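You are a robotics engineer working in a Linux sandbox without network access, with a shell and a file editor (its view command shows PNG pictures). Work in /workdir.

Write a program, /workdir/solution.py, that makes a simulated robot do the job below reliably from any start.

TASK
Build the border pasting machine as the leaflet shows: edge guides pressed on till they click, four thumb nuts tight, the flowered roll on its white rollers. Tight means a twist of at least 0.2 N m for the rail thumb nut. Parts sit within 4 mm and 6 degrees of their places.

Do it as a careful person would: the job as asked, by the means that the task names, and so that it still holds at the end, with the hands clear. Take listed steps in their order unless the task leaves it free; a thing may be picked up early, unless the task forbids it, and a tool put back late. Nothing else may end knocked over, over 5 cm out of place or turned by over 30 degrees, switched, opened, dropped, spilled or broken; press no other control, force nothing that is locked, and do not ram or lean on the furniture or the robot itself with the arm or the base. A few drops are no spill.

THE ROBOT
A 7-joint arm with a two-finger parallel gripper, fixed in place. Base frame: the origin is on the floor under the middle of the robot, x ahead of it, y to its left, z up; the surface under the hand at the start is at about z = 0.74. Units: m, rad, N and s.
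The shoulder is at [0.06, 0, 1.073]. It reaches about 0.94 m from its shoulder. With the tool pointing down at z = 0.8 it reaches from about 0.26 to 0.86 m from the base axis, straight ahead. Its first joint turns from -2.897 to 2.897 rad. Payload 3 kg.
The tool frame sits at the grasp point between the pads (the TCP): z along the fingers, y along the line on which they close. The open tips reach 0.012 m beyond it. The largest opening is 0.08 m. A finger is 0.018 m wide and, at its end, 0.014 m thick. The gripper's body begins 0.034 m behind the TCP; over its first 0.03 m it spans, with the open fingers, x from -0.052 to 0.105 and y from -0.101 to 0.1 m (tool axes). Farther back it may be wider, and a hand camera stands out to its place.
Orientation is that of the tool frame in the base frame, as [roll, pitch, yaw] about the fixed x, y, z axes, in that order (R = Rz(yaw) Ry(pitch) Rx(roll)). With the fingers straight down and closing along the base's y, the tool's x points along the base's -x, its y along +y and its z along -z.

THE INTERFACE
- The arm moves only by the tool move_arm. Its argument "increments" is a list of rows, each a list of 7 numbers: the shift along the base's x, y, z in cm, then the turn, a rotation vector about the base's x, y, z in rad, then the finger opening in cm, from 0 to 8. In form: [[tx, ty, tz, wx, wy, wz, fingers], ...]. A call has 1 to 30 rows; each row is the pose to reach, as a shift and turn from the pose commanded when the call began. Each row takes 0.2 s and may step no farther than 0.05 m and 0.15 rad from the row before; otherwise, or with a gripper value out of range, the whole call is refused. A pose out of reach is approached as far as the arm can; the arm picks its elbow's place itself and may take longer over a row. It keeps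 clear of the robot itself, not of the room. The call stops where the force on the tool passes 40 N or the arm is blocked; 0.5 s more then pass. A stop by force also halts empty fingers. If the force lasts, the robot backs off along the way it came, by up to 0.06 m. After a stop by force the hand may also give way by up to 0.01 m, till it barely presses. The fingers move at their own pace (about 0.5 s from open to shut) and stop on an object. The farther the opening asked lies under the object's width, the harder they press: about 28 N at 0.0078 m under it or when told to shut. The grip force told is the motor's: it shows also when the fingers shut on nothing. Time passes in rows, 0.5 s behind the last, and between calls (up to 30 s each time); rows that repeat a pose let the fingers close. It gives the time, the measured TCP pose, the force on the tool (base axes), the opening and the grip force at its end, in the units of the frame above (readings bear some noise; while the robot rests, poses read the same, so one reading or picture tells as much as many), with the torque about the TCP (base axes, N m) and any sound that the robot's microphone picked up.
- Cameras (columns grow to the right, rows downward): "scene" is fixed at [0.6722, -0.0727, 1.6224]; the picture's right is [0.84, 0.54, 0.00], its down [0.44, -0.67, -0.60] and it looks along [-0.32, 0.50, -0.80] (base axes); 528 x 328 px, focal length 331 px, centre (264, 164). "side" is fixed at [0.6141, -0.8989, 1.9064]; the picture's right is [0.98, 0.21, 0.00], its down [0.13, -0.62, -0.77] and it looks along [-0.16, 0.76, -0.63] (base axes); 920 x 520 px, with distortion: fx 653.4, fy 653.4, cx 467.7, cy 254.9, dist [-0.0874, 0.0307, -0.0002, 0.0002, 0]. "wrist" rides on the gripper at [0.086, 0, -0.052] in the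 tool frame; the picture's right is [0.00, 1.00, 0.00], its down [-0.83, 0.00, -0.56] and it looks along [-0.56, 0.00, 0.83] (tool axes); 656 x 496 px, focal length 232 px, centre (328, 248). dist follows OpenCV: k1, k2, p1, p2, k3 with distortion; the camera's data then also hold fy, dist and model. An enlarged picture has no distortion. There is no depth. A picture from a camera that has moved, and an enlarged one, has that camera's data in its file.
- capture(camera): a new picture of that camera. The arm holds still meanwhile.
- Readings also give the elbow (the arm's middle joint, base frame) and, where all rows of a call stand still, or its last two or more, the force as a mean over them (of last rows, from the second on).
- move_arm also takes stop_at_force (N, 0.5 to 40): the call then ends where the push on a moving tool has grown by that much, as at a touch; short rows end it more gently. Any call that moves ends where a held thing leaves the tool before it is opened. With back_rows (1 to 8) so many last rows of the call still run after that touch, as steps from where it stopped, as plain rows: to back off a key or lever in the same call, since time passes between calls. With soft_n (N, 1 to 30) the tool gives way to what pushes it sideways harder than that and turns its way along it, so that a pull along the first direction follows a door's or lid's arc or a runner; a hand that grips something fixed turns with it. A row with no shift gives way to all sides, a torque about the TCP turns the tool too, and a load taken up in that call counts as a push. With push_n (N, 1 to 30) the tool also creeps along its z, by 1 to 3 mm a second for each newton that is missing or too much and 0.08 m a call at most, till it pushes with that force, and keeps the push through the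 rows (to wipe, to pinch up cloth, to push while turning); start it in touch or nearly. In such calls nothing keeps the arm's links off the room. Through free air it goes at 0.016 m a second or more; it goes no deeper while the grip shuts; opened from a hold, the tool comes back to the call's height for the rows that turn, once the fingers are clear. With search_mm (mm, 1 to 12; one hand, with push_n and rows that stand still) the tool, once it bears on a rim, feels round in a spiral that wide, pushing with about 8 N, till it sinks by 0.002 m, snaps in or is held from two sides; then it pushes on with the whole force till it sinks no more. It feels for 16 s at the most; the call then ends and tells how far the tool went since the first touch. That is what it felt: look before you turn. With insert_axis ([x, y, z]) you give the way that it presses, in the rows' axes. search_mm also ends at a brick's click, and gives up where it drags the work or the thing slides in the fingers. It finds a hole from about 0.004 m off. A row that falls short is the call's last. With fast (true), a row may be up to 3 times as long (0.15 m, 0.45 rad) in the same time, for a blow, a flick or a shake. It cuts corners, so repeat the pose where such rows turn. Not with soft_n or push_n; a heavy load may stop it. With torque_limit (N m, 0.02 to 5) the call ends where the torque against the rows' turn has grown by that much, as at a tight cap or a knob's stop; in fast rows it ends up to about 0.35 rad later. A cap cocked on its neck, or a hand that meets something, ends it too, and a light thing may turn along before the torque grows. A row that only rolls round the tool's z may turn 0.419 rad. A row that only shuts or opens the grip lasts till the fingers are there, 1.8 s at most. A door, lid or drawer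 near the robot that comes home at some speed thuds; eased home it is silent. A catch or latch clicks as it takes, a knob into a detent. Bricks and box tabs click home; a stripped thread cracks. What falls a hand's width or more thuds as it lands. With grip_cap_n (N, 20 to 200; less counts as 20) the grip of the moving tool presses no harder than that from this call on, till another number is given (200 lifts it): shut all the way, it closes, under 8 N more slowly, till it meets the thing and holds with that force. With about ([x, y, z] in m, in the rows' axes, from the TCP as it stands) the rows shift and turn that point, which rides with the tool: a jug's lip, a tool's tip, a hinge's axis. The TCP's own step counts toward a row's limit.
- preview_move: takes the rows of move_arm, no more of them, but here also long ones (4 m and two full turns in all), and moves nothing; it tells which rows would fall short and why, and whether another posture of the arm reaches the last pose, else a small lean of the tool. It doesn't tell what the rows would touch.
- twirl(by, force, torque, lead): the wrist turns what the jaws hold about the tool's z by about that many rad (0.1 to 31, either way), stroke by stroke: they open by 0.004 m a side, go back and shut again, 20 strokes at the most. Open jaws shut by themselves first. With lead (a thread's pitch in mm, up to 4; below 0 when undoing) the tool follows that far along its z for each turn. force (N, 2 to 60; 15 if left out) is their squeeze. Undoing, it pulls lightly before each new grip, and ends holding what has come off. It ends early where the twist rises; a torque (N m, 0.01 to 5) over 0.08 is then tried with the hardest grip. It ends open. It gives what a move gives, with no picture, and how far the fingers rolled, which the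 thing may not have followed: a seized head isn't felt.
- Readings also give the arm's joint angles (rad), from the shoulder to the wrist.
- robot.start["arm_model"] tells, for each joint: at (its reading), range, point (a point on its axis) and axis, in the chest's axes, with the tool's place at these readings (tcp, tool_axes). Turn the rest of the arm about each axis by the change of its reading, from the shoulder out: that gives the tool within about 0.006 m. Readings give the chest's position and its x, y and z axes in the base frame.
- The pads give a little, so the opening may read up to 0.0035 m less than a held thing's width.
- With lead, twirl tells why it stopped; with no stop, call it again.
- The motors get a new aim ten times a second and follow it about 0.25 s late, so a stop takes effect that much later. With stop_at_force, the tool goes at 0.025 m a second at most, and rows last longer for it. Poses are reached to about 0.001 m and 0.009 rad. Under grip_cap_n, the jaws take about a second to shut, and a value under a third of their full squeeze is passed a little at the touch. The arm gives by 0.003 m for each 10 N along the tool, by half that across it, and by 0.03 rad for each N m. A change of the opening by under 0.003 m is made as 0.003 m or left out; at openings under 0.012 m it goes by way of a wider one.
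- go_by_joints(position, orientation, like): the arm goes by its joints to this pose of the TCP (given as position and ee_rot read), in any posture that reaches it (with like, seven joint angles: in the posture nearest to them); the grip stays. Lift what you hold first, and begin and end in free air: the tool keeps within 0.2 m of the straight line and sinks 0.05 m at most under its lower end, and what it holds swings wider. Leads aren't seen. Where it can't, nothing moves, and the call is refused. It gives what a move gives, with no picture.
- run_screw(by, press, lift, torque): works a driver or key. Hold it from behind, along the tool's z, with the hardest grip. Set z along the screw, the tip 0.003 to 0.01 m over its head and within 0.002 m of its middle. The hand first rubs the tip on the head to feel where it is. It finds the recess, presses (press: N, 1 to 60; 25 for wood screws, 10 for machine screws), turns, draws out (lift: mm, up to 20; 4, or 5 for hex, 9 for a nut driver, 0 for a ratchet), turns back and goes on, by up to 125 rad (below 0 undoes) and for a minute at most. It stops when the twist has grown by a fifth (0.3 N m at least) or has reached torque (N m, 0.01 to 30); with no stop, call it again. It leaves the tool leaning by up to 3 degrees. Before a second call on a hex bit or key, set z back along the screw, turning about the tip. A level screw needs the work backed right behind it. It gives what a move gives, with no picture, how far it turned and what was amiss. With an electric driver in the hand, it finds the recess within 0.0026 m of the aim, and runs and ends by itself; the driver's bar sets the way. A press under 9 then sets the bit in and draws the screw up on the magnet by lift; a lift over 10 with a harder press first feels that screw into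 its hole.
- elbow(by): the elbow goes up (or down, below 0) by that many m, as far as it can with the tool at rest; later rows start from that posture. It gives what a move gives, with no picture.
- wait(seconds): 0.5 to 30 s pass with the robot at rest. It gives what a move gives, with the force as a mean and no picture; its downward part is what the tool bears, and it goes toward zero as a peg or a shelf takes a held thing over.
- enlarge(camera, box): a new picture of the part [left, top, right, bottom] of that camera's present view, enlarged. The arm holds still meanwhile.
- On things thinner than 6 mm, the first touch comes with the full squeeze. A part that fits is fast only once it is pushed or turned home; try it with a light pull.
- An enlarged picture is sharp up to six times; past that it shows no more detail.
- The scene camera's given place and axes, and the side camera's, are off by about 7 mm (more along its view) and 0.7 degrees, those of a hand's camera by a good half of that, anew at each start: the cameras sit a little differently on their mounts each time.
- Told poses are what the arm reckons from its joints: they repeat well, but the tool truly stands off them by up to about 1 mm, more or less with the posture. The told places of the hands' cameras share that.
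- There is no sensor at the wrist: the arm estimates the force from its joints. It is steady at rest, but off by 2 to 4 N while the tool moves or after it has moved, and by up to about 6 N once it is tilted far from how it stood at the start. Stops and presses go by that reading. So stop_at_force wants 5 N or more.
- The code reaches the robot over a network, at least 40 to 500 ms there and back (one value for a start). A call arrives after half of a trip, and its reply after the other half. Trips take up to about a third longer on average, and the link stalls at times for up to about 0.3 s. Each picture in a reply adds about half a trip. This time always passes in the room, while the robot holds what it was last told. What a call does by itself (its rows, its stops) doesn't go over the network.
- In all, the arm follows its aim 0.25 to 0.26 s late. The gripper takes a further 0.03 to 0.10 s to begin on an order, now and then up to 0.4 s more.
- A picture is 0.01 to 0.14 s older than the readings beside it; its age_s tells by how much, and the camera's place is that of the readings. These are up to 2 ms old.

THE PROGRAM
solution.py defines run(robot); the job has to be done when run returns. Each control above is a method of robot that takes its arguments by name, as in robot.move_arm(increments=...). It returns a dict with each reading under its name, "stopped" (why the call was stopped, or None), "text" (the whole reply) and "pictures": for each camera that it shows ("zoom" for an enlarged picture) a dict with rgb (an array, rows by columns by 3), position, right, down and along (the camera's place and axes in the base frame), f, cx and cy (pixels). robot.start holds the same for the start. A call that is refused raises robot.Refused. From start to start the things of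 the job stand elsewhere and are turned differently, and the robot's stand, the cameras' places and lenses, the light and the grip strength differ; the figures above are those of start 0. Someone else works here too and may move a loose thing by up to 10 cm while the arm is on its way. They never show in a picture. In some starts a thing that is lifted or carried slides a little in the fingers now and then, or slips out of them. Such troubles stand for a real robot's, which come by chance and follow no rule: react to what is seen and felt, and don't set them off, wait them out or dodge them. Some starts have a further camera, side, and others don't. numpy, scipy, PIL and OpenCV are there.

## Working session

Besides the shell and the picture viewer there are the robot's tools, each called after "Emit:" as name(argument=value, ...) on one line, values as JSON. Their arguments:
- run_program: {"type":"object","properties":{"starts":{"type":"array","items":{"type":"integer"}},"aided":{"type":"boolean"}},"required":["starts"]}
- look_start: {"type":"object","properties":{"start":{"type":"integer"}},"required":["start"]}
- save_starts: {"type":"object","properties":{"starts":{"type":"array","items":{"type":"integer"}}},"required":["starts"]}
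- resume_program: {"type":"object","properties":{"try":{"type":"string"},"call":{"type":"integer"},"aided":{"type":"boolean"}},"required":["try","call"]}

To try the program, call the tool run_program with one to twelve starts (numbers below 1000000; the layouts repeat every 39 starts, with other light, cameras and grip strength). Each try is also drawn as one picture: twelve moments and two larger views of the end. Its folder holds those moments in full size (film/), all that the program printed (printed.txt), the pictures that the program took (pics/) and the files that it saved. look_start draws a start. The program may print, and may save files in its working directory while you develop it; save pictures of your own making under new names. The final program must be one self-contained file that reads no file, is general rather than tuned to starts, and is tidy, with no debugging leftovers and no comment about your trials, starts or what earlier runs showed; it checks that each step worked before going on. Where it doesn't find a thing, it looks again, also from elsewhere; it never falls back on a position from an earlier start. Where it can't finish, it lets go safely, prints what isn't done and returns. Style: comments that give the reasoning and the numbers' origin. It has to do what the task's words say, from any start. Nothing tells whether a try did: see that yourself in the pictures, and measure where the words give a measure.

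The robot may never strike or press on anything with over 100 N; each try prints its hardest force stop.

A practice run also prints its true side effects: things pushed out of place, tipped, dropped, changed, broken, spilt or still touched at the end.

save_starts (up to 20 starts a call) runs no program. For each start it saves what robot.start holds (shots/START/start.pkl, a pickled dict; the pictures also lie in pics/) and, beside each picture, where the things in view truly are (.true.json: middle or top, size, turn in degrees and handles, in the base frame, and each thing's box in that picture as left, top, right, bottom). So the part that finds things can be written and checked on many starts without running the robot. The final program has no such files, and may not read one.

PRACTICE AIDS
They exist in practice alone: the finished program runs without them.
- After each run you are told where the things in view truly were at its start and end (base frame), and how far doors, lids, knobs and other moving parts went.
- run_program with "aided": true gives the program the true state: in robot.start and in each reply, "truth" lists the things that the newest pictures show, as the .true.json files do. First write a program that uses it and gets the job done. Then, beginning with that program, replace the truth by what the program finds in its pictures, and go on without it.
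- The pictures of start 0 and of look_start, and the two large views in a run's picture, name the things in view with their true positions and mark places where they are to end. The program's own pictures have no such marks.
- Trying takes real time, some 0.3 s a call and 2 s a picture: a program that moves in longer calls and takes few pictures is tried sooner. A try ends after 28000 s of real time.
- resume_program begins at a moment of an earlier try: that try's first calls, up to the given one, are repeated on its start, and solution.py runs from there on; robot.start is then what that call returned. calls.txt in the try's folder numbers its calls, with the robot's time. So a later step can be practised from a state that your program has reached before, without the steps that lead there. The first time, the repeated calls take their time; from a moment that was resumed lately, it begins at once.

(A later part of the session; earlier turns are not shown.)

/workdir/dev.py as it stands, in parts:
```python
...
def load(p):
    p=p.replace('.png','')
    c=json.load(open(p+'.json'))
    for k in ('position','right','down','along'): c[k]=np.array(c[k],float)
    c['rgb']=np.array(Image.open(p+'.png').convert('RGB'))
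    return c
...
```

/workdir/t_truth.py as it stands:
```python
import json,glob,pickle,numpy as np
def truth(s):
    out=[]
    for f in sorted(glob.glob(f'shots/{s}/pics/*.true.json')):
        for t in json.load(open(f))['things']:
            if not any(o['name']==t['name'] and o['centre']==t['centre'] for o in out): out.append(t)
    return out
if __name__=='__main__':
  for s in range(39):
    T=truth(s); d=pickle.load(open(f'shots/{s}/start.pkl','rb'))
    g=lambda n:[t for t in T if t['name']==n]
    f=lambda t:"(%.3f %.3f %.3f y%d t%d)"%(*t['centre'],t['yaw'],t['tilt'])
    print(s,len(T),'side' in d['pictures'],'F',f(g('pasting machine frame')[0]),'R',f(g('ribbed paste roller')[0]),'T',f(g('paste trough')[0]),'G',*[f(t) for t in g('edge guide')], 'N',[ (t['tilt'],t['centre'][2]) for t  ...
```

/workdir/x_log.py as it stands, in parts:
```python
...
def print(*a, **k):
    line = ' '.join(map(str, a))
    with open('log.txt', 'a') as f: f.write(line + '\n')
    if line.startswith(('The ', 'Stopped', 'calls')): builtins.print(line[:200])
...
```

```bash
cd /workdir && cat src/00*.py src/40*.py src/50*.py
```

```text
"""Builds the border pasting machine in the order of its leaflet.

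Lengths are in mm and angles in rad; they are converted where the robot is called.
A pose is a 4 x 4 matrix from a thing's own axes to the base frame.
"""
import functools
import itertools

import cv2
import numpy as np
from scipy import ndimage
from scipy.optimize import least_squares
from scipy.spatial import ConvexHull
from scipy.spatial.transform import Rotation

X, Y, Z = np.eye(3)
DEG = np.pi / 180
BENCH = 740.0  # the bench's height, as given


class Trouble(Exception):
    """A step didn't work out."""


class Mislaid(Trouble):
    """A part isn't where it was thought to be."""

    def __init__(self, part, what):
        super().__init__(f'the {part.kind.name} {what}')
        self.part = part


# ---------------------------------------------------------------- poses

def unit(v):
    v = np.asarray(v, float)
    return v / np.maximum(np.linalg.norm(v, axis=-1, keepdims=True), 1e-12)


def spin(rotvec):
    return Rotation.from_rotvec(np.asarray(rotvec, float)).as_matrix()


def pose(rot=None, at=(0, 0, 0)):
    out = np.eye(4)
    out[:3, 3] = at
    if rot is not None:
        out[:3, :3] = rot
    return out


def flat(x, y, z, yaw):
    return pose(spin(Z * yaw), (x, y, z))


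def inv(t):
    return pose(t[:3, :3].T, -t[:3, :3].T @ t[:3, 3])


def apply(t, points):
    return np.asarray(points, float) @ t[:3, :3].T + t[:3, 3]


def shifted(t, by):
    return pose(t[:3, :3], t[:3, 3] + by)


def nudged(t, step):
    """The pose after a shift step[:3] and a turn step[3:] about its own origin, in base axes."""
    return pose(spin(step[3:]) @ t[:3, :3], t[:3, 3] + step[:3])


def difference(a, b):
    """The step that takes pose b to pose a."""
    return np.r_[a[:3, 3] - b[:3, 3], Rotation.from_matrix(a[:3, :3] @ b[:3, :3].T).as_rotvec()]


def heading(v):
    return np.arctan2(v[1], v[0])


def toward(yaw):
    return np.array([np.cos(yaw), np.sin(yaw), 0.0])


def wrap(angle):
    return (angle + np.pi) % (2 * np.pi) - np.pi


def angle_between(a, b):
    return np.arccos(np.clip(unit(a) @ unit(b), -1, 1))


def swing(a, b):
    """The shortest turn that takes direction a to direction b."""
    axis = np.cross(a, b)
    if np.linalg.norm(axis) < 1e-9:
        axis = np.cross(a, X if abs(a[0]) < 0.9 else Y)
    return spin(unit(axis) * angle_between(a, b))


# ---------------------------------------------------------------- the bench and ways over it

UPRIGHT = {'shift': (30, 30, 0.15), 'turn': (0.001, 0.001, 1)}  # beliefs for what stands flat
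NUDGED = {'shift': (3, 3, 0.15), 'turn': (0.001, 0.001, 0.015)}   # and for what is known to stand there
TALLEST = 270.0  # the leaflet's height


def standing(where):
    return flat(*where[:2, 3], BENCH, heading(where[:3, 0]))


def corners_round(middle, half, yaw=0.0):
    return middle + np.array(list(itertools.product(*((-h, h) for h in half)))) @ spin(Z * yaw).T


def gaps(points, things, most=20.0):
    """How far each point is from the nearest of these (shape, pose), up to `most`."""
    found = np.full(len(points), float(most))
    for shape, where in things:
        found = np.minimum(found, shape.distance((points - where[:3, 3]) @ where[:3, :3], most))
    return found


def room(tool, opening, things, most=20.0, every=1):
    """How much more room the hand has at a pose than it must keep."""
    points, margins = (values[::every] for values in hand_skin(round(opening)))
    return (gaps(apply(tool, points), things, most + margins.max()) - margins).min()


def around(point, radius, things):
    return [thing for thing in things if gaps(point[None], [thing], radius)[0] < radius]


class Part:
    def __init__(self, kind, where, score=0.0):
        self.kind, self.pose, self.score = kind, where, score
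        self.held = None  # the grip that the hand has on it
        self.laid_by = None  # in a plan, the tool's pose that has just laid it on its side
        self.seat = None  # its pose in the frame's axes, once it is built in

    def covers(self, point):
        """Whether a point lies in, over or under the part."""
        plumb = apply(inv(self.pose), point + np.outer(np.arange(-30, 31, 3), Z))
        return np.all(np.abs(plumb) < self.kind.half + 3, axis=1).any()


class Bench:
    """What stands where, and how the hand gets about between it."""

    def __init__(self, robot):
        self.arm = Arm(robot)
        self.camera = Camera(self.arm)
        self.frame = self.top = None
        self.furniture = [(BENCH_SLAB, flat(0, 0, TALLEST, 0))]  # till it is known what stands there
        self.heaps, self.boards, self.parts = [], {}, []
        self.load = None  # the part in the hand
        self.daring = 0.0  # by how much the hand may cut into the room that it keeps as a rule

    @property
    def fixtures(self):
        """The heaps' outlines are rough and err on the large side, so daring takes most off them."""
        return [*self.furniture, *((heap, level(-10 * self.daring)) for heap in self.heaps)]

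    def place_of(self, part):
        if part is self.load:
            return self.arm.tool @ inv(part.held.tool)
        return part.pose if part.seat is None else self.frame @ part.seat

    def things(self, but=None):
        found = [*self.fixtures, *self.boards.items(),
                 *((part.kind.shape, self.place_of(part)) for part in self.parts if part not in (but, self.load))]
        return found if self.frame is None else [*found, (FRAME, self.frame)]

    def ground(self, points):
        """The height of the bench, or of a board on it, under these points."""
        inside = np.c_[points[:, :2], np.full(len(points), BENCH + BOARD_TOP / 2)]
        return BENCH + BOARD_TOP * (gaps(inside, self.boards.items(), 1) < 0)

    def distance_out(self, points):
        return np.linalg.norm((points - self.arm.points[0])[..., :2], axis=-1)

    def reachable(self, tool):
        """Whether a pose may be planned on: each joint keeps 0.07 for the corrections that follow."""
        joints = self.arm.posture(tool)
        return (joints is not None and np.abs(joints - self.arm.limits).min() > 0.07
                and gaps(self.arm.forearm(joints), self.fixtures, 90).min() > 85)

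    def in_sight(self, tool, target, things):
        sight = np.linspace(target, apply(tool, self.camera.seat[:3, 3]), 60)[3:]
        return gaps(sight, things, 5).min() > 1

    def clear(self, tool, things, margin):
        """Whether the hand and its load pass everything by a margin."""
        load = self.load
        if load and gaps(apply(tool @ inv(load.held.tool), load.kind.skin), things, margin).min() < margin:
            return False
        return room(tool, self.arm.width + 2 if load else self.arm.opening, things, margin) >= margin

    def travel(self, goal):
        """Go up, across and down, no higher than it takes to pass everything by 12 mm."""
        arm, things = self.arm, self.things()
        if abs(arm.joints[2]) > 1:  # many turns of the wrist let the elbow sink to one side
            arm.note(arm.robot.elbow(by=0.3))
        start = arm.aim
        for height in min(start[2, 3], goal[2, 3]) + np.array([0, 20, 40, 65, 95, 130, 180, 240, 310]):
            ends = [shifted(end, Z * max(0, height - end[2, 3])) for end in (start, goal)]
            joints = arm.posture(ends[1])
            if joints is None:
                continue
            way = arm.sweep(*ends, joints[6] - arm.joints[6], 25)
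            if all(self.clear(tool, things, 12) for tool in way):
                # A repeated pose keeps the arm, which lags, from cutting a corner.
                if not arm.follow([way[0], *way, way[-1], goal, goal], stride=40 if self.load is None else 26):
                    raise Trouble(f'the arm was held up on its way ({arm.stopped})')
                return
        raise Trouble('no clear way was found')

    def picture(self, points):
        view = self.camera.picture(points)
        if self.load:
            view.screens.append((self.load.kind.shape, self.place_of(self.load)))
        return view

    def view(self, target, distances, half, turns=(0,), slants=(15, 25, 35, 45), but=None):
        """A picture of the box round a target, from the first viewpoint that is free and from which
        nothing `but` one part hides it. Turns and slants are in degrees; the turns count from the
        side that faces the robot."""
        facing = self.arm.azimuth(target) + np.pi
        for distance, turn, slant in itertools.product(distances, turns, slants):
            tool = self.camera.viewpoint(target, distance, facing + turn * DEG, slant * DEG)
            if (self.clear(tool, self.things(), 15) and self.reachable(tool)
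                    and (but is None or self.in_sight(tool, target, self.things(but)))):
                self.travel(tool)
                return self.picture(corners_round(target, half, facing))
        return None

    def overview(self, x, y):
        return self.view(np.array([x, y, BENCH]), [430], (230, 290, 0))

    def close_views(self, part, margin=10):
        """Pictures of a part from two sides, the nearer side first. A long part is seen from
        either side of its length, since its edges tell nothing of its height otherwise."""
        where, size = self.place_of(part), np.linalg.norm(part.kind.half)
        middle, length = where[:3, 3], 0
        if size > 30:
            length = wrap(2 * (heading(where[:3, 0]) - self.arm.azimuth(middle))) / 2 / DEG
        sides = sorted(length + np.array([(-40, -75, -110, -140, -10), (40, 75, 110, 140, 10)]),
                       key=lambda turns: abs(turns[0] * DEG + self.arm.joints[6]))
        distances, half = np.array([140, 190, 270]) + size, (size + margin, size + margin, 0)
        views = [self.view(middle, distances, half, turns, (35, 22, 45, 8), part) for turns in sides]
        return [view for view in views if view]


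# ---------------------------------------------------------------- choosing grips

HOVER = 28.0   # the fingers come and go along their length, from this far
WIDE = 58.0    # the opening that turns round a lying guide with room for it to roll
NARROW = 13.0  # on their way to an opening under 12 the fingers first open wider
HAND_CORNERS = np.vstack([corners for shape in (PALM, FITTINGS) for corners, _ in shape.solids])


def slant_costs(tools):
    """A cost for the lean of each of these tool poses: infinite where the hand's body would be
    in the bench or the fingers lie flatter than 18 degrees."""
    lean = np.arccos(np.clip(-tools[..., 2, 2], -1, 1))
    lowest = (tools[..., 2, :3] @ HAND_CORNERS.T).min(-1) + tools[..., 2, 3]
    return np.where((lean < 72 * DEG) & (lowest > BENCH + 4), lean / (10 * DEG), np.inf)


def comings(part, grip):
    return (part.pose @ part.kind.twins[:, None] @ grip.comings).reshape(-1, 4, 4)


def pushers(skin, way):
    """Poses of the tool, the steepest first, that have the fingertips 4 behind these points of a part."""
    fingers, across = hand_skin(NARROW)[0][:len(FINGER_SKIN)], np.cross(Z, way)
    bottom, top = skin[:, 2].min(), skin[:, 2].max()
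    tilts = [0 * Z] + [lean * DEG * spin(Z * side * DEG) @ way for lean in (15, 30, 45) for side in range(0, 360, 45)]
    for tilt, turn, share, aside in itertools.product(tilts, range(0, 360, 90), (0.25, 0.6), (0, 5, -5)):
        tool = leaning(tilt, heading(way) + turn * DEG, 0 * Z)
        points = apply(tool, fingers)
        up = bottom + share * (top - bottom) - points[:, 2].min()
        tips = points[points[:, 2] + up < top]
        yield shifted(tool, up * Z + way * ((skin @ way).min() - (tips @ way).max() - 4)
                      + across * ((skin @ across).mean() - (tips @ across).mean() + aside))


class Hold:
    """A pose of the hand at a part, with the opening at which the fingers come or go."""

    def __init__(self, cost, tool, opening):
        self.cost, self.tool, self.opening = cost, tool, opening


class Move:
    """A part is taken in a grip and set down in a stance over a place; with no grip, it is pushed there."""

    def __init__(self, cost, grip, pick, put, place, stance):
        self.cost, self.grip, self.pick, self.put, self.place, self.stance = cost, grip, pick, put, place, stance
        self.halt = self.onward = None  # these stay None where the place is the part's seat


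class Planner(Survey):
    """Chooses grips that are free and in reach where a part lies and where it is to go."""

    failed = ()  # poses of the tool at which the fingers met something unseen or got no hold

    def wrist_cost(self, tool):
        """How far the last joint is from the middle of its range, as a share of a half turn."""
        turn = self.arm.azimuth(tool[:3, 3]) - tilt_and_yaw(tool)[1] + np.pi
        return abs(wrap(turn - self.arm.limits[:, 6].mean())) / np.pi

    def hold(self, thing, tool, width, plays, things):
        """The hand on a (shape, pose), with the best of these plays beside each finger. Its cost
        tells how cramped it is there. None where it can't be."""
        both = [*things, thing]
        openings = np.clip(width + 2 * np.array(plays), NARROW, 80)
        if room(tool, openings[-1], things, 0, every=9) < -self.daring or not self.reachable(tool):  # the quick tests
            return None
        free, opening = max((room(tool, opening, both, 3), opening) for opening in openings)
        for back in (0.3, 0.6, 1.0):
            if free > -self.daring:
                free = min(free, room(tool @ pose(None, -back * HOVER * Z), opening, both, 3))
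        above = tool @ pose(None, -HOVER * Z)
        if free <= -self.daring or not self.reachable(above) or not self.reachable(shifted(above, 40 * Z)):
            return None
        hidden = not self.in_sight(above, tool[:3, 3], things)
        return Hold(0.7 * max(0, 3 - free) + 1.5 * hidden + self.wrist_cost(tool) ** 2, tool, opening)

    def failures(self, tools):
        """How often the fingers have failed within 12 mm and 25 degrees of each of these poses."""
        return sum((np.linalg.norm(tools[..., :3, 3] - failed[:3, 3], axis=-1) < 12)
                   & (np.abs(tools[..., :3, 1] @ failed[:3, 1]) > 0.9) & (tools[..., :3, 2] @ failed[:3, 2] > 0.9)
                   for failed in self.failed)

    def best_pick(self, part, grip, things):
        if grip is part.held:
            return Hold(0, self.arm.tool, self.arm.opening)
        tools = comings(part, grip)
        costs, best = slant_costs(tools) + 6 * self.failures(tools), None
        if part.laid_by is not None:  # it rolls, which leaves no time for a half turn of the hand
            costs[tools[:, :3, 1] @ part.laid_by[:3, 1] < -0.3] = np.inf
        bounds = costs + [self.wrist_cost(tool) ** 2 if cost < np.inf else 0 for tool, cost in zip(tools, costs)]
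        for i in np.argsort(bounds):
            if bounds[i] >= (best.cost - 0.1 if best else np.inf):
                break
            pick = self.hold((part.kind.shape, part.pose), tools[i], grip.width, (6, 4, 2.5), things)
            if pick and (best is None or costs[i] + pick.cost < best.cost):
                best = Hold(costs[i] + pick.cost, pick.tool, pick.opening)
        return best

    def best_move(self, part, grips, stances, places, picks):
        """The best move that sets a part down at one of the (cost, pose) places, in one of the
        (cost, pose) stances over it. `picks` keeps what is found out about each grip."""
        kind, things = part.kind, self.things(part)
        near = around(part.pose[:3, 3], 300, things)
        highest = max((place for _, place in places), key=lambda place: place[2, 3])
        options, best, tried = [], None, 0
        for grip in grips:
            least = 0 if grip is part.held else grip.cost + slant_costs(comings(part, grip)).min()
            for cost, stance in stances:
                tools = highest @ stance @ kind.twins @ grip.tool
                costs = cost + slant_costs(tools) + 6 * self.failures(tools)
                steepest = np.argsort(costs)[:2 if len(places) > 20 else None]  # open spots come in all headings
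                options += [(least + costs[i], costs[i], grip, stance @ kind.twins[i])
                            for i in steepest if least + costs[i] < np.inf]
        for bound, more, grip, stance in sorted(options, key=lambda option: option[0]):
            if best and best.cost <= bound + 0.1 or tried > (300 if best else 4000):  # 4000 take half a minute
                break
            if grip not in picks:
                picks[grip] = self.best_pick(part, grip, near)
            if picks[grip] is None:
                continue
            for cost, place in sorted(places, key=lambda p: p[0] + self.wrist_cost(p[1] @ stance @ grip.tool)):
                tried += 1
                put = self.hold((kind.shape, place @ stance), place @ stance @ grip.tool, grip.width, (4, 2.5), things)
                if put:
                    cost += grip.cost + picks[grip].cost + more + put.cost
                    if best is None or cost < best.cost:
                        best = Move(cost, grip, picks[grip], put, place, stance)
                    break
        return best

    def open_spots(self, part, halt):
        """(cost, pose) on the bench and the boards where there is most room for a part to rest."""
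        things, (area, half) = self.things(part), self.top
        sides = np.abs(apply(halt.rest, part.kind.skin)[:, :2]).max(0) + 10
        footing = rings(range(6, 47, 8), 0) if halt.rolls else patch(*zip(-sides, sides), 0, 8)  # fingers go round one
        elbow_room = np.vstack([rings((30, 50, 75, 100), 15), rings((80, 115), 55)])  # the fingers' and the body's

        def bears(place):
            points = apply(place, footing)
            return np.ptp(self.ground(points)) == 0 and gaps(points + 6 * Z, things).min() > 5

        grid = level_grid(area, half - 60, 20).reshape(-1, 2)
        spots = np.c_[grid, self.ground(grid)]
        spots = spots[np.abs(self.distance_out(spots) - 550) < 190]
        costs = [8 * (gaps(spot + elbow_room, things) < 6).mean() + abs(self.distance_out(spot) - 570) / 100
                 + np.linalg.norm(spot - part.pose[:3, 3]) / 600
                 + 4 * any(np.linalg.norm(spot - tool[:3, 3]) < 60 for tool in self.failed) for spot in spots]
        found = []
        for cost, spot in sorted(zip(costs, spots), key=lambda pair: pair[0]):
            if len(found) < 110 and all(np.linalg.norm(spot - place[:3, 3]) > 55 for _, place in found):
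                found += [(cost, place) for yaw in range(0, 360, 30) for place in [flat(*spot, yaw * DEG)] if bears(place)]
        return found

    def turn_about(self, part, move):
        """The open hand's way from a part that it has laid on its side to the grip of the next move:
        upright, with the tips 4 over the ground, and round it. None where that is long or not free."""
        first, last = move.put.tool, move.onward.pick.tool
        low = (move.place @ move.stance)[:3, 3] + (TIP + 4 - part.kind.half[0]) * Z
        ends = [leaning(0 * Z, tilt_and_yaw(tool)[1], low) for tool in (first, last)]
        roll = self.arm.posture(last)[6] - self.arm.posture(first)[6]
        way, things = self.arm.sweep(*ends, roll, 30), around(low, 250, self.things(part))
        free = all(room(tool, WIDE, things) > 1 for tool in [shifted(first, 6 * Z), *way])
        return way if free and abs(roll) < 140 * DEG else None

    def plan(self, part, seat, depth=None):
        """The next move toward a seat in the frame. A part that can't go there in one grip is
        first set down in the nearest of its halfway stances that it can be brought to."""
        kind, picks = part.kind, {}
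        grips = [part.held] if part.held else kind.grips
        move = self.best_move(part, grips, kind.seatings, [(0, self.frame @ seat)], picks)
        for level, halt in enumerate(kind.halts[:depth]):
            move = move or self.plan_halt(part, halt, picks, lambda: self.plan(part, seat, level))
        return move

    def plan_aside(self, part, halts=None):
        """A move that leaves a part at rest on an open spot, if need be turned just as it is."""
        kind, picks, move = part.kind, {}, None
        as_it_is = on_the_flat(kind.shape, self.place_of(part)[:3, :3])
        for halt in halts or [*(halt for halt in kind.halts if not halt.places), as_it_is]:
            onward = (lambda: self.plan_aside(part, kind.halts[:1])) if halt.rolls else None
            move = move or self.plan_halt(part, halt, picks, onward)
        return move

    def plan_back(self, part):
        """A move that puts the load back where it was taken."""
        halt = Halt(np.eye(4), [(0, np.eye(4))])
        move = self.best_move(part, [part.held], halt.stances, [(0, part.pose)], {})
        if move:
            move.halt = halt
        return move

    def plan_halt(self, part, halt, picks, onward):
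        """A move that brings a part to a halt from which `onward`, if given, finds a next move."""
        kind, was = part.kind, (part.pose, part.held, part.laid_by)
        places = [(0, self.frame @ place) for place in halt.places] or self.open_spots(part, halt)
        grips = [part.held] if part.held else kind.grips + kind.turning_grips
        for _ in range(48):
            move = self.best_move(part, grips, halt.stances, places, picks) if places else None
            if move is None:
                break
            move.halt = halt
            if onward is None:
                return move
            part.pose, part.held = kind.squared(move.place @ halt.rest), None
            part.laid_by = move.put.tool if halt.rolls else None
            move.onward = onward()
            part.pose, part.held, part.laid_by = was
            if move.onward and (not halt.rolls or self.turn_about(part, move)):
                return move
            places = [(cost + 0.6 * np.allclose(place[:3, 3], move.place[:3, 3]), place)  # other spots come first now
                      for cost, place in places if place is not move.place]
        return None

    def takeable(self, part, things):
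        return any(self.best_pick(part, grip, things) for grip in part.kind.grips + part.kind.turning_grips)

    def make_way(self, part):
        """A neighbour that keeps the fingers from a part, and the move that takes it away."""
        def can_be_taken(without):
            gone = [other.pose for other in without]
            things = [thing for thing in around(middle, 300, self.things(part)) if not any(thing[1] is p for p in gone)]
            return self.takeable(part, things)

        def gap(other):
            return gaps(middle[None], [(other.kind.shape, other.pose)], 200)[0]

        middle = part.pose[:3, 3]
        neighbours = sorted((other for other in self.loose() if other is not part and gap(other) < 130), key=gap)
        if can_be_taken(neighbours) and not can_be_taken([]):
            for other in [other for other in neighbours if can_be_taken([other])] + neighbours:
                move = self.plan_aside(other)
                if move:
                    return other, move
        return None

    def plan_shove(self, part):
        """A push with the fingertips that brings a part out of a corner to where it can be taken."""
        kind, (area, half) = part.kind, self.top
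        skin, things, moves = apply(part.pose, kind.skin), around(part.pose[:3, 3], 350, self.things(part)), []
        for yaw, length in itertools.product(range(0, 360, 15), (45, 70)):  # the hand needs some 40 beside a wall
            way = toward(heading(self.frame[:3, 0]) + yaw * DEG)
            slides = np.outer(np.linspace(0, length, 5), way)
            end = shifted(part.pose, slides[-1])
            if (np.any(np.abs(apply(inv(area), end[:3, 3])[:2]) > half - 50)
                    or any(gaps(skin + slide + 2 * Z, things).min() < -1.5 for slide in slides[1:])):
                continue
            rolling = 0 if kind.axis is None else 1 - abs(part.pose[:3, :3] @ kind.axis @ way)
            for tool in itertools.filterfalse(self.failures, pushers(skin, way)):
                holds = (self.hold((kind.shape, shifted(part.pose, slide)), shifted(tool, slide), 0, (0,), things)
                         for slide in slides)
                holds = list(itertools.takewhile(bool, holds))
                if len(holds) == len(slides):
                    moves.append(Move(slant_costs(tool) + holds[0].cost + 4 * rolling - length / 50, None,
                                      holds[0], holds[-1], end, np.eye(4)))
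                    break
        for move in sorted(moves, key=lambda move: move.cost):
            if self.takeable(Part(kind, move.place), things):
                return part, move
        return None
```

```bash
cd /workdir && cat src/60*.py src/70*.py
```

```text
# ---------------------------------------------------------------- taking and setting down

TOUCH = 7.0  # N; the force reading itself wanders by up to 4 N while the arm moves
SLIDES = [pose(spin(Y * turn * DEG), (x, 0, z))  # ways in which a thing can slide between flat pads
          for z, x, turn in [*itertools.product((0, 5, 10), (0, -6, 6), (0,)),
                             *itertools.product((0, 6), (0,), (-6, 6, -14, 14, -25, 25))]]


def box_round(shape, where, margin):
    low, high = shape.bounds[:, 0].min(0), shape.bounds[:, 1].max(0)
    return apply(where, corners_round((low + high) / 2, (high - low) / 2 + margin))


class Hands(Planner):
    """Carries out moves. What it is about to touch, it first measures with the hand turned as it
    will be at the touch: the arm's own errors are then the same in both, and cancel."""

    def come_over(self, above, check):
        """Go to the pose that `above` gives, by way of one that has the camera over the fingers'
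        aim, and `check` at each. The two pictures' rays meet at 35 degrees, which tells the depth."""
        views = []
        for aside, back in [(65, 35), (65, 70), (60, 110), (30, 60), (0, 40)]:
            over = above() @ pose(None, (-aside, 0, -back))
            if self.clear(over, self.things(), 13) and self.reachable(over):
                self.travel(over)
                check(views)
                break
        self.travel(above())
        check(views)

    def check_part(self, part, views):
        """Add a picture of a loose part to the views, and measure it and its board in them."""
        kind = part.kind
        views.append(self.picture(box_round(kind.shape, part.pose, 18)))
        others = around(part.pose[:3, 3], 200, self.things(part)[1:])
        turn = 0.002 if kind.axis is Z and angle_between(part.pose[:3, 2], Z) < DEG else 0.03  # upright is upright
        where, quality = fit(kind.shape, kind.colour, part.pose, views, 5, shift=2, turn=turn, others=others, slack=0.15)
        if quality < SEEN - 0.1 * (len(views) == 1):  # in the first picture it lies in the hand's shadow
            raise Mislaid(part, 'is not where it was')
        if len(views) > 1:  # one picture alone can mislead
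            part.pose = kind.righted(where)
            for board, lying in around(where[:3, 3], 40, self.boards.items()):
                self.fit_board(board, [lying], views, slack=0.15, **NUDGED)

    def check_frame(self, views):
        """Add a picture of the frame to the views, and measure it in them."""
        was = self.frame
        views.append(self.picture(box_round(FRAME, was, 6)))
        if not self.fit_frame(views):
            self.find_frame_again()
            raise Trouble('the frame is not where it was')
        if len(views) == 1:
            self.frame = was

    def find_frame_again(self):
        self.follow_frame([view for view in [self.overview(*self.frame[:2, 3])] if view])

    def fit_frame(self, views, slack=0.15):
        others = [(part.kind.shape, self.place_of(part)) for part in self.parts if part is not self.load]
        where, quality = fit(FRAME, 'green', standing(self.frame), views, 6,
                             others=around(self.frame[:3, 3], 250, others), slack=slack, **NUDGED)
        if quality > FRAME_SEEN:
            self.frame = where
        return quality > FRAME_SEEN

    def holding(self):
        """Whether the fingers are as far apart as their load is wide. The pads give by up to 3.5,
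        and on nothing they shut to 0."""
        width = self.load.held.width
        return max(1.2, width - 4.5) < self.arm.width < width + 2.5

    def load_view(self):
        view = self.camera.picture(box_round(self.load.kind.shape, self.place_of(self.load), 14))
        if not self.holding():
            raise Mislaid(self.load, 'has slipped out of the fingers')
        return view

    def fit_load(self, shape, view, slides, shift, turn):
        """The load's pose and the fit's quality, for the likeliest of these slides in the fingers."""
        kind, tool, was = self.load.kind, self.arm.tool, self.place_of(self.load)

        def merit(found):  # of two that fit alike, the lesser slide is the likelier
            slid = difference(found[0], was)
            return found[1] - 0.005 * np.linalg.norm(slid[:3]) - 0.002 * np.linalg.norm(slid[3:]) / DEG

        where, quality = max((fit(shape, kind.colour, tool @ slide @ inv(tool) @ was, [view], 3, shift=shift,
                                  turn=(0.02, turn, 0.02), axes=tool[:3, :3], slack=0.01) for slide in slides), key=merit)
        if kind.axis is not None:  # a spin about its own axis can't be seen and doesn't matter
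            where = pose(swing(was[:3, :3] @ kind.axis, where[:3, :3] @ kind.axis) @ was[:3, :3], where[:3, 3])
        return where, quality

    def learn_grip(self):
        """Keep the look of the load as it sits in the fingers, before it is lifted."""
        kind, grip, view = self.load.kind, self.load.held, self.load_view()
        slides = SLIDES[:3 if kind is RAIL else 1]  # only its holes tell where along it the fingers are
        where, quality = self.fit_load(kind.shape, view, slides, (1, 0.3, 1), 0.02)
        if quality > WELL_SEEN:
            grip.tool, grip.imprint = inv(where) @ self.arm.tool, Imprint(view, kind.shape, kind.colour, where)

    def check_grip(self):
        """Measure how the load sits in the hand, where it may have slid."""
        kind, grip, view = self.load.kind, self.load.held, self.load_view()
        for shape, least in [(grip.imprint, SEEN + 0.1), (kind.shape, SEEN)][grip.imprint is None:]:
            where, quality = self.fit_load(shape, view, SLIDES, (2, 0.3, 2), 0.05)
            if apply(where, grip.tool[:3, 3])[2] > self.arm.tool[2, 3] + 1:  # nothing slides upward
                where, quality = self.fit_load(shape, view, SLIDES[:1], (2, 0.3, 0.05), 0.05)
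            if quality > least:
                grip.tool = inv(where) @ self.arm.tool
                return
        if not grip.given_up:
            raise Mislaid(self.load, 'is not seen in the hand')

    def feel_to(self, tool, stride=1.5):
        """Go straight to a pose so slowly that a touch stops the arm within 2 mm, despite its lag.
        Gives how far it stopped short."""
        way = unit(tool[:3, 3] - self.arm.aim[:3, 3])
        self.arm.follow([tool, tool], stride=stride, stop_at_force=TOUCH)
        return (tool[:3, 3] - self.arm.tool[:3, 3]) @ way

    def reach_in(self, tool):
        """Bring the open fingers down to a pose. Tells whether they got there."""
        arm = self.arm
        arm.follow([tool @ pose(None, (2 - HOVER) * Z)] * 2)
        if self.feel_to(tool, 2) > 2.5:
            return False
        if arm.stopped:
            arm.follow([shifted(arm.tool, 0.6 * Z)] * 2)  # so that the tips don't drag as they close
        return True

    def reach_for(self, part, hold):
        """Bring the fingers to a loose part as it now lies. Gives the pose that they aimed at."""
        arm, on_part = self.arm, inv(part.pose) @ hold.tool
        arm.opening = hold.opening
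        self.come_over(lambda: part.pose @ on_part @ pose(None, -HOVER * Z), lambda views: self.check_part(part, views))
        tool = part.pose @ on_part
        if room(tool, arm.opening, self.things(part), 0) < -1 - self.daring:
            raise Trouble(f'the {part.kind.name} lies otherwise than was planned for')
        if not self.reach_in(tool):
            self.failed += (tool,)
            raise Mislaid(part, 'could not be reached by the fingers')
        return tool

    def shove(self, part, move):
        """Push a part along, slowly enough for it not to roll away, and see where it has got to."""
        tool = self.reach_for(part, move.pick)
        self.failed += (tool,)  # should the part stay, another push is tried
        self.feel_to(shifted(tool, (move.put.tool - move.pick.tool)[:3, 3]), 2)
        part.pose = shifted(part.pose, (self.arm.tool - tool)[:3, 3] * (1, 1, 0))
        self.back_off()
        self.find_again(part)

    def catch(self, part, move):
        """Let go of a part that has been laid on its side, and take it for the next move. It would
        roll off by some 5 mm a second, so the fingers stay down and turn across it at once."""
        arm, way, pick = self.arm, self.turn_about(part, move), move.onward.pick
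        self.let_go(WIDE if way else move.put.opening, [*way[::4], way[-1]] if way else [])
        if not way or arm.stopped:
            raise Mislaid(part, 'could not be taken anew')
        arm.set_opening(pick.opening)
        if not arm.follow([pick.tool] * 2, stride=3):
            raise Mislaid(part, 'could not be reached by the fingers')
        self.grasp(part, move.onward, pick.tool)

    def grasp(self, part, move, tool):
        """Close the fingers, which have come to about this pose, on a part."""
        arm = self.arm
        part.held, self.load = Grip(move.grip.tool @ inv(tool) @ arm.tool, move.grip.width, 0), part
        arm.set_opening(move.grip.width - 9)  # the full squeeze comes at 7.8 under the width
        if not self.holding():
            self.failed += (tool,)
            self.let_go(move.pick.opening)
            raise Mislaid(part, 'did not come between the fingers')
        self.learn_grip()

    def lift(self):
        """Raise the load straight up till it is clear of everything."""
        arm, part, things, start = self.arm, self.load, self.things(), self.arm.aim
        rises = [shifted(start, rise * Z) for rise in range(5, 120, 5)]
        above = next((tool for tool in rises if self.clear(tool, things, 6)), rises[-1])
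        if not arm.follow([above, above], stride=8) and self.holding():  # it is caught on something
            self.feel_to(start)
            self.let_go(arm.width + 8)
            raise Mislaid(part, 'could not be lifted')

    def bring_over(self, part, move):
        """Carry the load to just over its place. Gives the pose that it is to take there."""
        arm, things = self.arm, self.things()
        self.lift()
        self.check_grip()
        goal = move.place @ move.stance
        rise = next(rise for rise in range(10, 200, 2) if gaps(apply(goal, part.kind.skin) + rise * Z, things, 8).min() >= 8)
        if move.halt is None or move.halt.places:
            in_frame = inv(self.frame) @ goal
            self.come_over(lambda: shifted(self.frame @ in_frame @ part.held.tool, rise * Z), self.check_frame)
            goal = self.frame @ in_frame
        else:
            self.travel(shifted(goal @ part.held.tool, rise * Z))
        self.check_grip()
        tool = goal @ part.held.tool
        if room(tool, move.put.opening, self.things(), 0) < -1 - self.daring or arm.posture(tool) is None:
            self.failed += (tool,)
            raise Trouble(f'the {part.kind.name} cannot be set down as it now sits in the fingers')
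        arm.follow([shifted(tool, (rise - 2) * Z)] * 2)
        return goal

    def let_go(self, opening, way=()):
        """Open the fingers and, where a way is given, go along it at once."""
        arm, part = self.arm, self.load
        part.pose, part.held, self.load = self.place_of(part), None, None
        if way:
            arm.opening = opening
            arm.follow([arm.aim, arm.aim, *way], turn=0.42, fast=True)
        else:
            arm.set_opening(opening)

    def back_off(self):
        self.arm.follow([self.arm.aim @ pose(None, -HOVER * Z)] * 2, stride=8)


# ---------------------------------------------------------------- fixing parts in their seats

PINNED = {GUIDE: 1.7, NUT: 6.0}  # how far over its seat each meets its catch or its thread
PITCH = 1.0                      # of the studs, which are M6
TIGHT = 0.2                      # N m, as the task says


class Fitter(Hands):
    """Lowers parts into their places, presses them home and screws them down."""

    def lower(self, goal, early=0.0):
        """Lower the load till it is at its goal, or `early` over it where it goes onto a pin."""
        arm, tool = self.arm, goal @ self.load.held.tool
        short = self.feel_to(shifted(tool, max(0.0, early - 4) * Z)) + max(0.0, early - 4)
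        if early and short > early + 3 and self.holding():  # it stands on the pin's top
            arm.send([arm.aim] * 3, push_n=8, search_mm=3, insert_axis=[0, 0, -1])
            short = (arm.tool - tool)[2, 3]
        if not self.holding():
            raise Mislaid(self.load, 'has slipped out of the fingers')
        if short > (early + 3 if early else 6):  # it may have slid that far unseen; a rib of the floor is 8 high
            self.failed += (tool,)
            raise Trouble(f'the {self.load.kind.name} met something {short:.0f} mm over its place')

    def clicked(self):
        return any('snap' in sound or 'click' in sound for sound in self.arm.heard)

    def press(self, lowest):
        """Press down till a click is heard. The arm gives, so each step of 2 mm adds some 5 N; it
        would stop by itself at 40 N."""
        arm = self.arm
        for _ in range(10):
            if self.clicked() or arm.force[2] > 35 or arm.tool[2, 3] < lowest:
                break
            arm.follow([shifted(arm.aim, -2 * Z)], stride=1)
        arm.follow([arm.tool] * 2)

    def press_on(self, part, move, goal):
        """Press an edge guide onto its peg. If it slides in the fingers first, their tips push it."""
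        arm = self.arm
        self.press(goal[2, 3] + part.held.tool[2, 3] - 3)
        self.let_go(move.put.opening)
        self.back_off()
        if not self.clicked():
            tips = pose(arm.aim[:3, :3], goal[:3, 3] + (part.kind.half[2] + TIP) * Z)
            arm.set_opening(0)
            self.feel_to(tips)
            self.press(tips[2, 3] - 2)
            self.back_off()
        if not self.clicked():
            raise Mislaid(part, 'did not click')

    def screw_on(self, part, move, goal):
        """Run a nut down its stud and tighten it. It takes 38 rad, of which one call does 17."""
        arm, twist = self.arm, 0.0
        self.let_go(move.put.opening)
        for count in range(5):
            arm.note(arm.robot.twirl(by=31, lead=PITCH, torque=TIGHT + 0.05))
            arm.aim, arm.opening = arm.tool, arm.width
            twist = self.tighten() if arm.stopped or count >= 2 else 0.0
            if twist >= TIGHT:
                break
        part.pose = goal
        self.back_off()
        if twist < TIGHT:
            raise Mislaid(part, f'took a twist of only {twist:.2f} N m')

    def tighten(self):
        """Turn the nut between the fingers with the hardest grip; gives the twist that it took.
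        The pads bite best once in every 30 degrees, so they go round by more than that. The twist
        counts from what the open hand reads as it turns, which is the friction of its own joints."""
        arm, opening = self.arm, self.arm.opening

        def twists(count):
            for _ in range(count):
                arm.send([arm.aim @ pose(spin(0.04 * Z))])
                yield arm.twist

        arm.follow([arm.aim @ pose(spin(min(0, 0.9 - arm.joints[6]) * Z))])  # room for the last joint
        idle = np.mean([*twists(5)])
        arm.set_opening(0)
        most = max(twists(16))
        arm.set_opening(opening)
        return most - idle


# ---------------------------------------------------------------- the job

STUDS = np.array([(x, y, WALL_TOP) for x in (-STUD_X, STUD_X) for y in (-STUD_Y, STUD_Y)])
WALL_GRIPS = [grip.or_turned(Z, (0, 180), grip.tool[:3, 3])  # between the slots, where no part is in the way
              for grip in pinches([(x, y, WALL_TOP) for x in (2, -67, 97) for y in (-STUD_Y, STUD_Y)], 10, (13,), (0,))]
FARTHEST = 790.0  # from the shoulder; pointing straight down, the tool reaches 800


class Job(Fitter):
    def in_frame(self, point):
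        return np.all(np.abs(apply(inv(self.frame), point)[:2]) < (HALF_LENGTH, WALL_OUT + 5))

    def way_nearer(self):
        """A free slide of the frame that brings all its studs 15 mm within reach, if they aren't in reach."""
        studs = apply(self.frame, STUDS)
        excess = self.distance_out(studs).max() - FARTHEST
        inward = self.arm.azimuth(studs[self.distance_out(studs).argmax()]) + np.pi
        things = [*self.fixtures[1:], *self.boards.items(), *((part.kind.shape, part.pose) for part in self.loose())]
        foot = apply(self.frame, border(HALF_LENGTH, 80, 5))
        for turn in np.array([0, 20, -20, 40, -40, 55, -55]) * DEG if excess > 0 else ():
            slide = toward(inward + turn) * (excess + 15) / np.cos(turn)
            if all(gaps(foot + share * slide, things).min() > 2 for share in (0.25, 0.5, 0.75, 1)):
                return slide
        return None

    def draw_frame_near(self):
        """A nut can only be turned from straight above, so the frame is drawn up by a wall if need be."""
        arm, things, slide, self.daring = self.arm, self.things(), self.way_nearer(), 0.0
        holds = [self.hold((FRAME, self.frame), self.frame @ tool, grip.width, (4, 2.5), things)
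                 for grip in WALL_GRIPS for tool in grip.comings] if slide is not None else []
        for hold in sorted(filter(None, holds), key=lambda hold: hold.cost + self.distance_out(hold.tool[:3, 3]) / 200)[:1]:
            on_frame, arm.opening = inv(self.frame) @ hold.tool, hold.opening
            self.come_over(lambda: self.frame @ on_frame @ pose(None, -HOVER * Z), self.check_frame)
            if self.reach_in(self.frame @ on_frame):
                arm.set_opening(0)
                start = arm.tool
                arm.follow([shifted(arm.aim, slide)] * 2, stride=3)
                self.frame = shifted(self.frame, arm.tool[:3, 3] - start[:3, 3])
                arm.set_opening(hold.opening)
            self.back_off()
            self.find_frame_again()

    def choose(self, kind, seat):
        """The part that is easiest to bring to a seat, or else one that is in its way, and that
        part's next move. One that is in the hand or has fallen into the frame goes first."""
        if self.load and (self.load.kind is not kind or self.load.held.given_up):
            return self.load, self.aside()
        parts = [self.load] if self.load else self.loose(kind)
        parts = [part for part in parts if self.in_frame(part.pose[:3, 3])] or parts
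        for self.daring in (0.0, 0.8, 1.6):
            for depth in range(len(kind.halts) + 1):
                plans = [(part, move) for part in parts for move in [self.plan(part, seat, depth)] if move]
                if plans:
                    return min(plans, key=lambda plan: plan[1].cost)
            for plan in filter(None, map(self.make_way, () if self.load else parts)):
                return plan
        if self.load:
            return self.load, self.aside()
        for self.daring in (0.0, 0.8):
            for plan in filter(None, map(self.plan_shove, parts)):
                return plan
        raise Trouble(f'no {kind.name} was found that the fingers can get at')

    def aside(self):
        """A move that sets the load down on an open spot, or else where it came from."""
        for self.daring in (0.0, 1.6):
            move = self.plan_aside(self.load) or self.plan_back(self.load)
            if move:
                return move
        raise Trouble(f'there is no room to set the {self.load.kind.name} down')

    def carry(self, part, move):
        """Carry out a move. Tells whether the part has come to its seat."""
        goal, early = move.place @ move.stance, 0 if move.halt else PINNED.get(part.kind, 0)
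        off = part.pose[:3, 3] - goal[:3, 3]
        on_pin = early and self.load is None and np.linalg.norm(off[:2]) < 3 and off[2] < early + 3
        if self.load is None:
            self.grasp(part, move, self.reach_for(part, move.pick))
        if not on_pin:  # pulling at one that is would lift the whole frame
            self.arm.heard = []
            goal = self.bring_over(part, move)
            self.lower(goal, early)
        if early:
            (self.press_on if part.kind is GUIDE else self.screw_on)(part, move, goal)
            return True
        if move.onward and move.halt.rolls:
            self.catch(part, move)
            return self.carry(part, move.onward)
        self.let_go(move.put.opening)
        self.back_off()
        if move.halt:
            part.pose = part.kind.squared(move.place @ move.halt.rest)
            self.find_again(part)
        return move.halt is None

    def check_seat(self, part, seat):
        """Measure a part against its seat; the limits leave room for the measurement's own error."""
        kind, part.pose = part.kind, self.frame @ seat
        views = self.close_views(part, 60)
        self.fit_frame(views, 0.7)
        goal = self.frame @ seat
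        part.pose, quality = fit(kind.shape, kind.colour, goal, views, 4, shift=2, turn=0.03, others=self.things(part)[1:])
        off = difference(part.pose, goal)
        if kind.axis is not None:
            off[3:] = np.cross(off[3:], goal[:3, :3] @ kind.axis)
        if quality < SEEN or np.linalg.norm(off[:3]) > 3.2 or np.linalg.norm(off[3:]) > 4.5 * DEG:
            raise Mislaid(part, 'is not in its place')
        part.seat = seat

    def get_clear(self):
        """Draw the hand back along its fingers, or lift its load, till it is free to travel."""
        arm = self.arm
        arm.aim = arm.tool
        if self.load and not self.holding():
            self.let_go(arm.width + 20)
        if self.load:
            self.lift()
        elif not self.clear(arm.tool, self.things(), 13):
            self.back_off()

    def recover(self, trouble):
        """Get free, and look for the part that was lost track of."""
        load, lost = self.load, trouble.part if isinstance(trouble, Mislaid) else None
        self.get_clear()
        if self.load:
            self.load.held.troubles += 1
            self.load.held.imprint = None  # it may have been taken at a wrong pose
        elif lost or load:
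            self.find_again(lost or load)

    def build_in(self, kind, seat):
        """Go on till a part of this kind is in this seat. A trouble leads to a new look and plan,
        and every third one to a look round the whole bench."""
        trouble, troubles, looks = None, 0, [0, 60, -60]
        for _ in range(20):
            try:
                if trouble:
                    trouble, last = None, trouble
                    self.recover(last)
                while self.load is None and looks and (self.missing(kind) or troubles >= 3):
                    troubles = 0
                    self.look_round(looks.pop(0))
                if self.load is None:
                    self.draw_frame_near()
                part, move = self.choose(kind, seat)
                if move.grip is None:
                    self.shove(part, move)
                elif self.carry(part, move):
                    return self.check_seat(part, seat)
            except Trouble as new:
                trouble, troubles = new, troubles + 1
                print(f'{kind.name}: {trouble}')
                if troubles > 5:
                    break
        raise Trouble(f'the {kind.name} could not be built in')

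    def stand_clear(self):
        """Leave the hand empty and well over everything."""
        for _ in range(3):
            try:
                self.get_clear()
                if self.load:
                    self.load.held.troubles += 2
                    self.carry(self.load, self.aside())
            except Trouble as trouble:
                print(f'Clearing the hand: {trouble}')
        if self.load:  # with no open spot to be had, it is lowered onto what lies under it
            self.feel_to(shifted(self.arm.aim, (BENCH - self.arm.aim[2, 3]) * Z))
            self.let_go(self.arm.width + 8)
            self.back_off()
        self.arm.follow([shifted(self.arm.aim, max(0, BENCH + TALLEST - self.arm.aim[2, 3]) * Z)])


def run(robot):
    job, todo = Job(robot), list(STEPS)
    try:
        job.take_stock()
        while todo:
            job.build_in(*todo[0])
            todo.pop(0)
        print('The machine is built.')
    except (Trouble, robot.Refused) as trouble:
        print(f'Stopped: {trouble}. Not built in:', ', '.join(kind.name for kind, _ in todo))
    try:
        job.stand_clear()
    except (Trouble, robot.Refused) as trouble:
        print(f'The hand could not be taken clear: {trouble}')
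```

```bash
cd /workdir && cat t_75.py; cat t_studs.py; cat offline.py; python - <<'E'
import pickle
s=pickle.load(open('shots/0/start.pkl','rb'))
m=s['arm_model']
for k,v in m.items(): print(k,v)
E
```

```text
from t_why import *
b=world('029_start75','w_7.pkl',Job); g=b.loose(GUIDE)[0]
names={id(k.shape):k.name for k in KINDS}; names.update({id(LEAFLET):'leaflet',id(FRAME):'frame',id(BENCH_SLAB):'bench',id(ROLLER_BOARD):'rboard',id(RAIL_BOARD):'lboard'})
why(b,g,GUIDE.grips+GUIDE.turning_grips)
lim=b.arm.limits.copy(); print(r1(lim,2)); b.arm.limits=lim+[[-1],[1]]
for i in (6,7,10,11,12,13):
    kind,seat=STEPS[i]; S=b.frame@seat; print(i,round(b.distance_out(S[:3,3])))
    for a in range(0,360,90):
        tool=S@pose(spin(Z*a*DEG))@kind.grips[0].tool
        print('   ',a,r1(b.arm.posture(tool),2),r1(b.arm.posture(shifted(tool,68*Z))[[3,5]],2),round(float(room(tool,20 if i<8 else 31,b.things(g),5)),1))
        if i>7: break
from t_truth import truth
import numpy as np
for s in range(39):
    T=truth(s); g=lambda n:[t for t in T if n in t['name']]
    f=g('frame')[0]; c=np.array(f['centre'][:2])*1000-[60,0]; y=np.radians(f['yaw']); R=np.array([[np.cos(y),-np.sin(y)],[np.sin(y),np.cos(y)]])
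    st=sorted([round(np.linalg.norm(c+R@[a*116,b*70])) for a in (-1,1) for b in (-1,1)])[::-1]
    r=lambda t:round(np.linalg.norm(np.array(t['centre'][:2])*1000-[60,0]))
    print(s,'studs',st[:2],'G',[r(t) for t in g('edge guide')],'N',[r(t) for t in g('nut')],'roll',[r(t) for t in g('flowered')],'other>760',[(t['name'][:12],r(t)) for t in T if r(t)>760 and not any(k in t['name'] for k in ('guide','nut','flowered','leaflet','cloth'))])
from runview import *
exec(open('x_log.py').read().split('_fit = fit')[0]); del print; exec('def desc'+open('x_log.py').read().split('def desc')[1].split('_check_grip =')[0])
def world(d,w='w_stock.pkl',cls=None):
    s=int(d.split('start')[1])%39
    class F: start=pickle.load(open(f'/workdir/shots/{s}/start.pkl','rb'))
    b=(cls or Planner)(F); restore(b,pickle.load(open(f'runs/{d}/{w}','rb'))); return b
def plot(b,out=None,scale=1.0,centre=None,size=(900,700),extra=()):
    im=np.full((size[1],size[0],3),255,np.uint8); c=b.frame[:2,3] if centre is None else np.array(centre[:2])
    P=lambda p:np.int32((np.asarray(p)[...,:2]-c)*[scale,-scale]+np.array(size)/2)
    for sh,w in b.things()[1:]+list(extra):
        for cs,_ in sh.solids: cv2.polylines(im,[cv2.convexHull(P(apply(w,cs)))],True,(0,0,0) if sh is not FRAME else (0,128,0),1)
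    for p in b.parts:
        if p.kind.axis is Z: cv2.line(im,P(p.pose[:3,3]),P(apply(p.pose,25*Z)),(255,0,0),1)
    cv2.circle(im,P([60,0]),6,(0,0,255),-1)
    if out: Image.fromarray(im).save(out)
    return im
def boards_over(R,b,n):
    if n not in R.files: n=min(R.files,key=lambda k:abs(k-n))
    v=R(n); im=R.raw(n).copy()
    for sh,w in b.boards.items():
        for cs,_ in sh.solids:
            top=apply(w,cs[cs[:,2]>1][[0,1,3,2]])
            seg=np.vstack([np.linspace(top[i],top[(i+1)%4],60) for i in range(4)]); seg=seg[v.depth(seg)>20]
            for p in v.project(seg):
                if abs(p).max()<3000: cv2.circle(im,(int(p[0]),int(p[1])),1,(255,0,255),-1)
    return im
at [1.33081, -0.17226, 0.10804, 2.25601, 0.02112, 1.05715, 1.42506]
range [[-2.86234, 2.86234], [-1.72788, 1.72788], [-2.86234, 2.86234], [0.10472, 3.03687], [-2.86234, 2.86234], [-0.57596, 3.12414], [-3.64774, 2.07694]]
point [[0.06, 0.0, 0.0], [0.06, 0.0, 0.0], [0.0471, -0.0526, 0.3113], [0.0577, 0.028, 0.3254], [0.1097, 0.3993, 0.2085], [0.1097, 0.3993, 0.2085], [0.1223, 0.4864, 0.1015]]
axis [[0.0, 0.0, 1.0], [-0.9714, 0.2376, 0.0], [-0.0408, -0.1666, 0.9852], [-0.9909, 0.133, -0.0185], [0.1249, 0.8619, -0.4915], [-0.9897, 0.1433, -0.0001], [0.0001, -0.0002, -1.0]]
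slides [False, False, False, False, False, False, False]
tcp [0.1223, 0.4863, 0.0015]
tool_axes [[-1.0, -0.0019, -0.0001], [-0.0019, 1.0, -0.0002], [0.0001, -0.0002, -1.0]]
```

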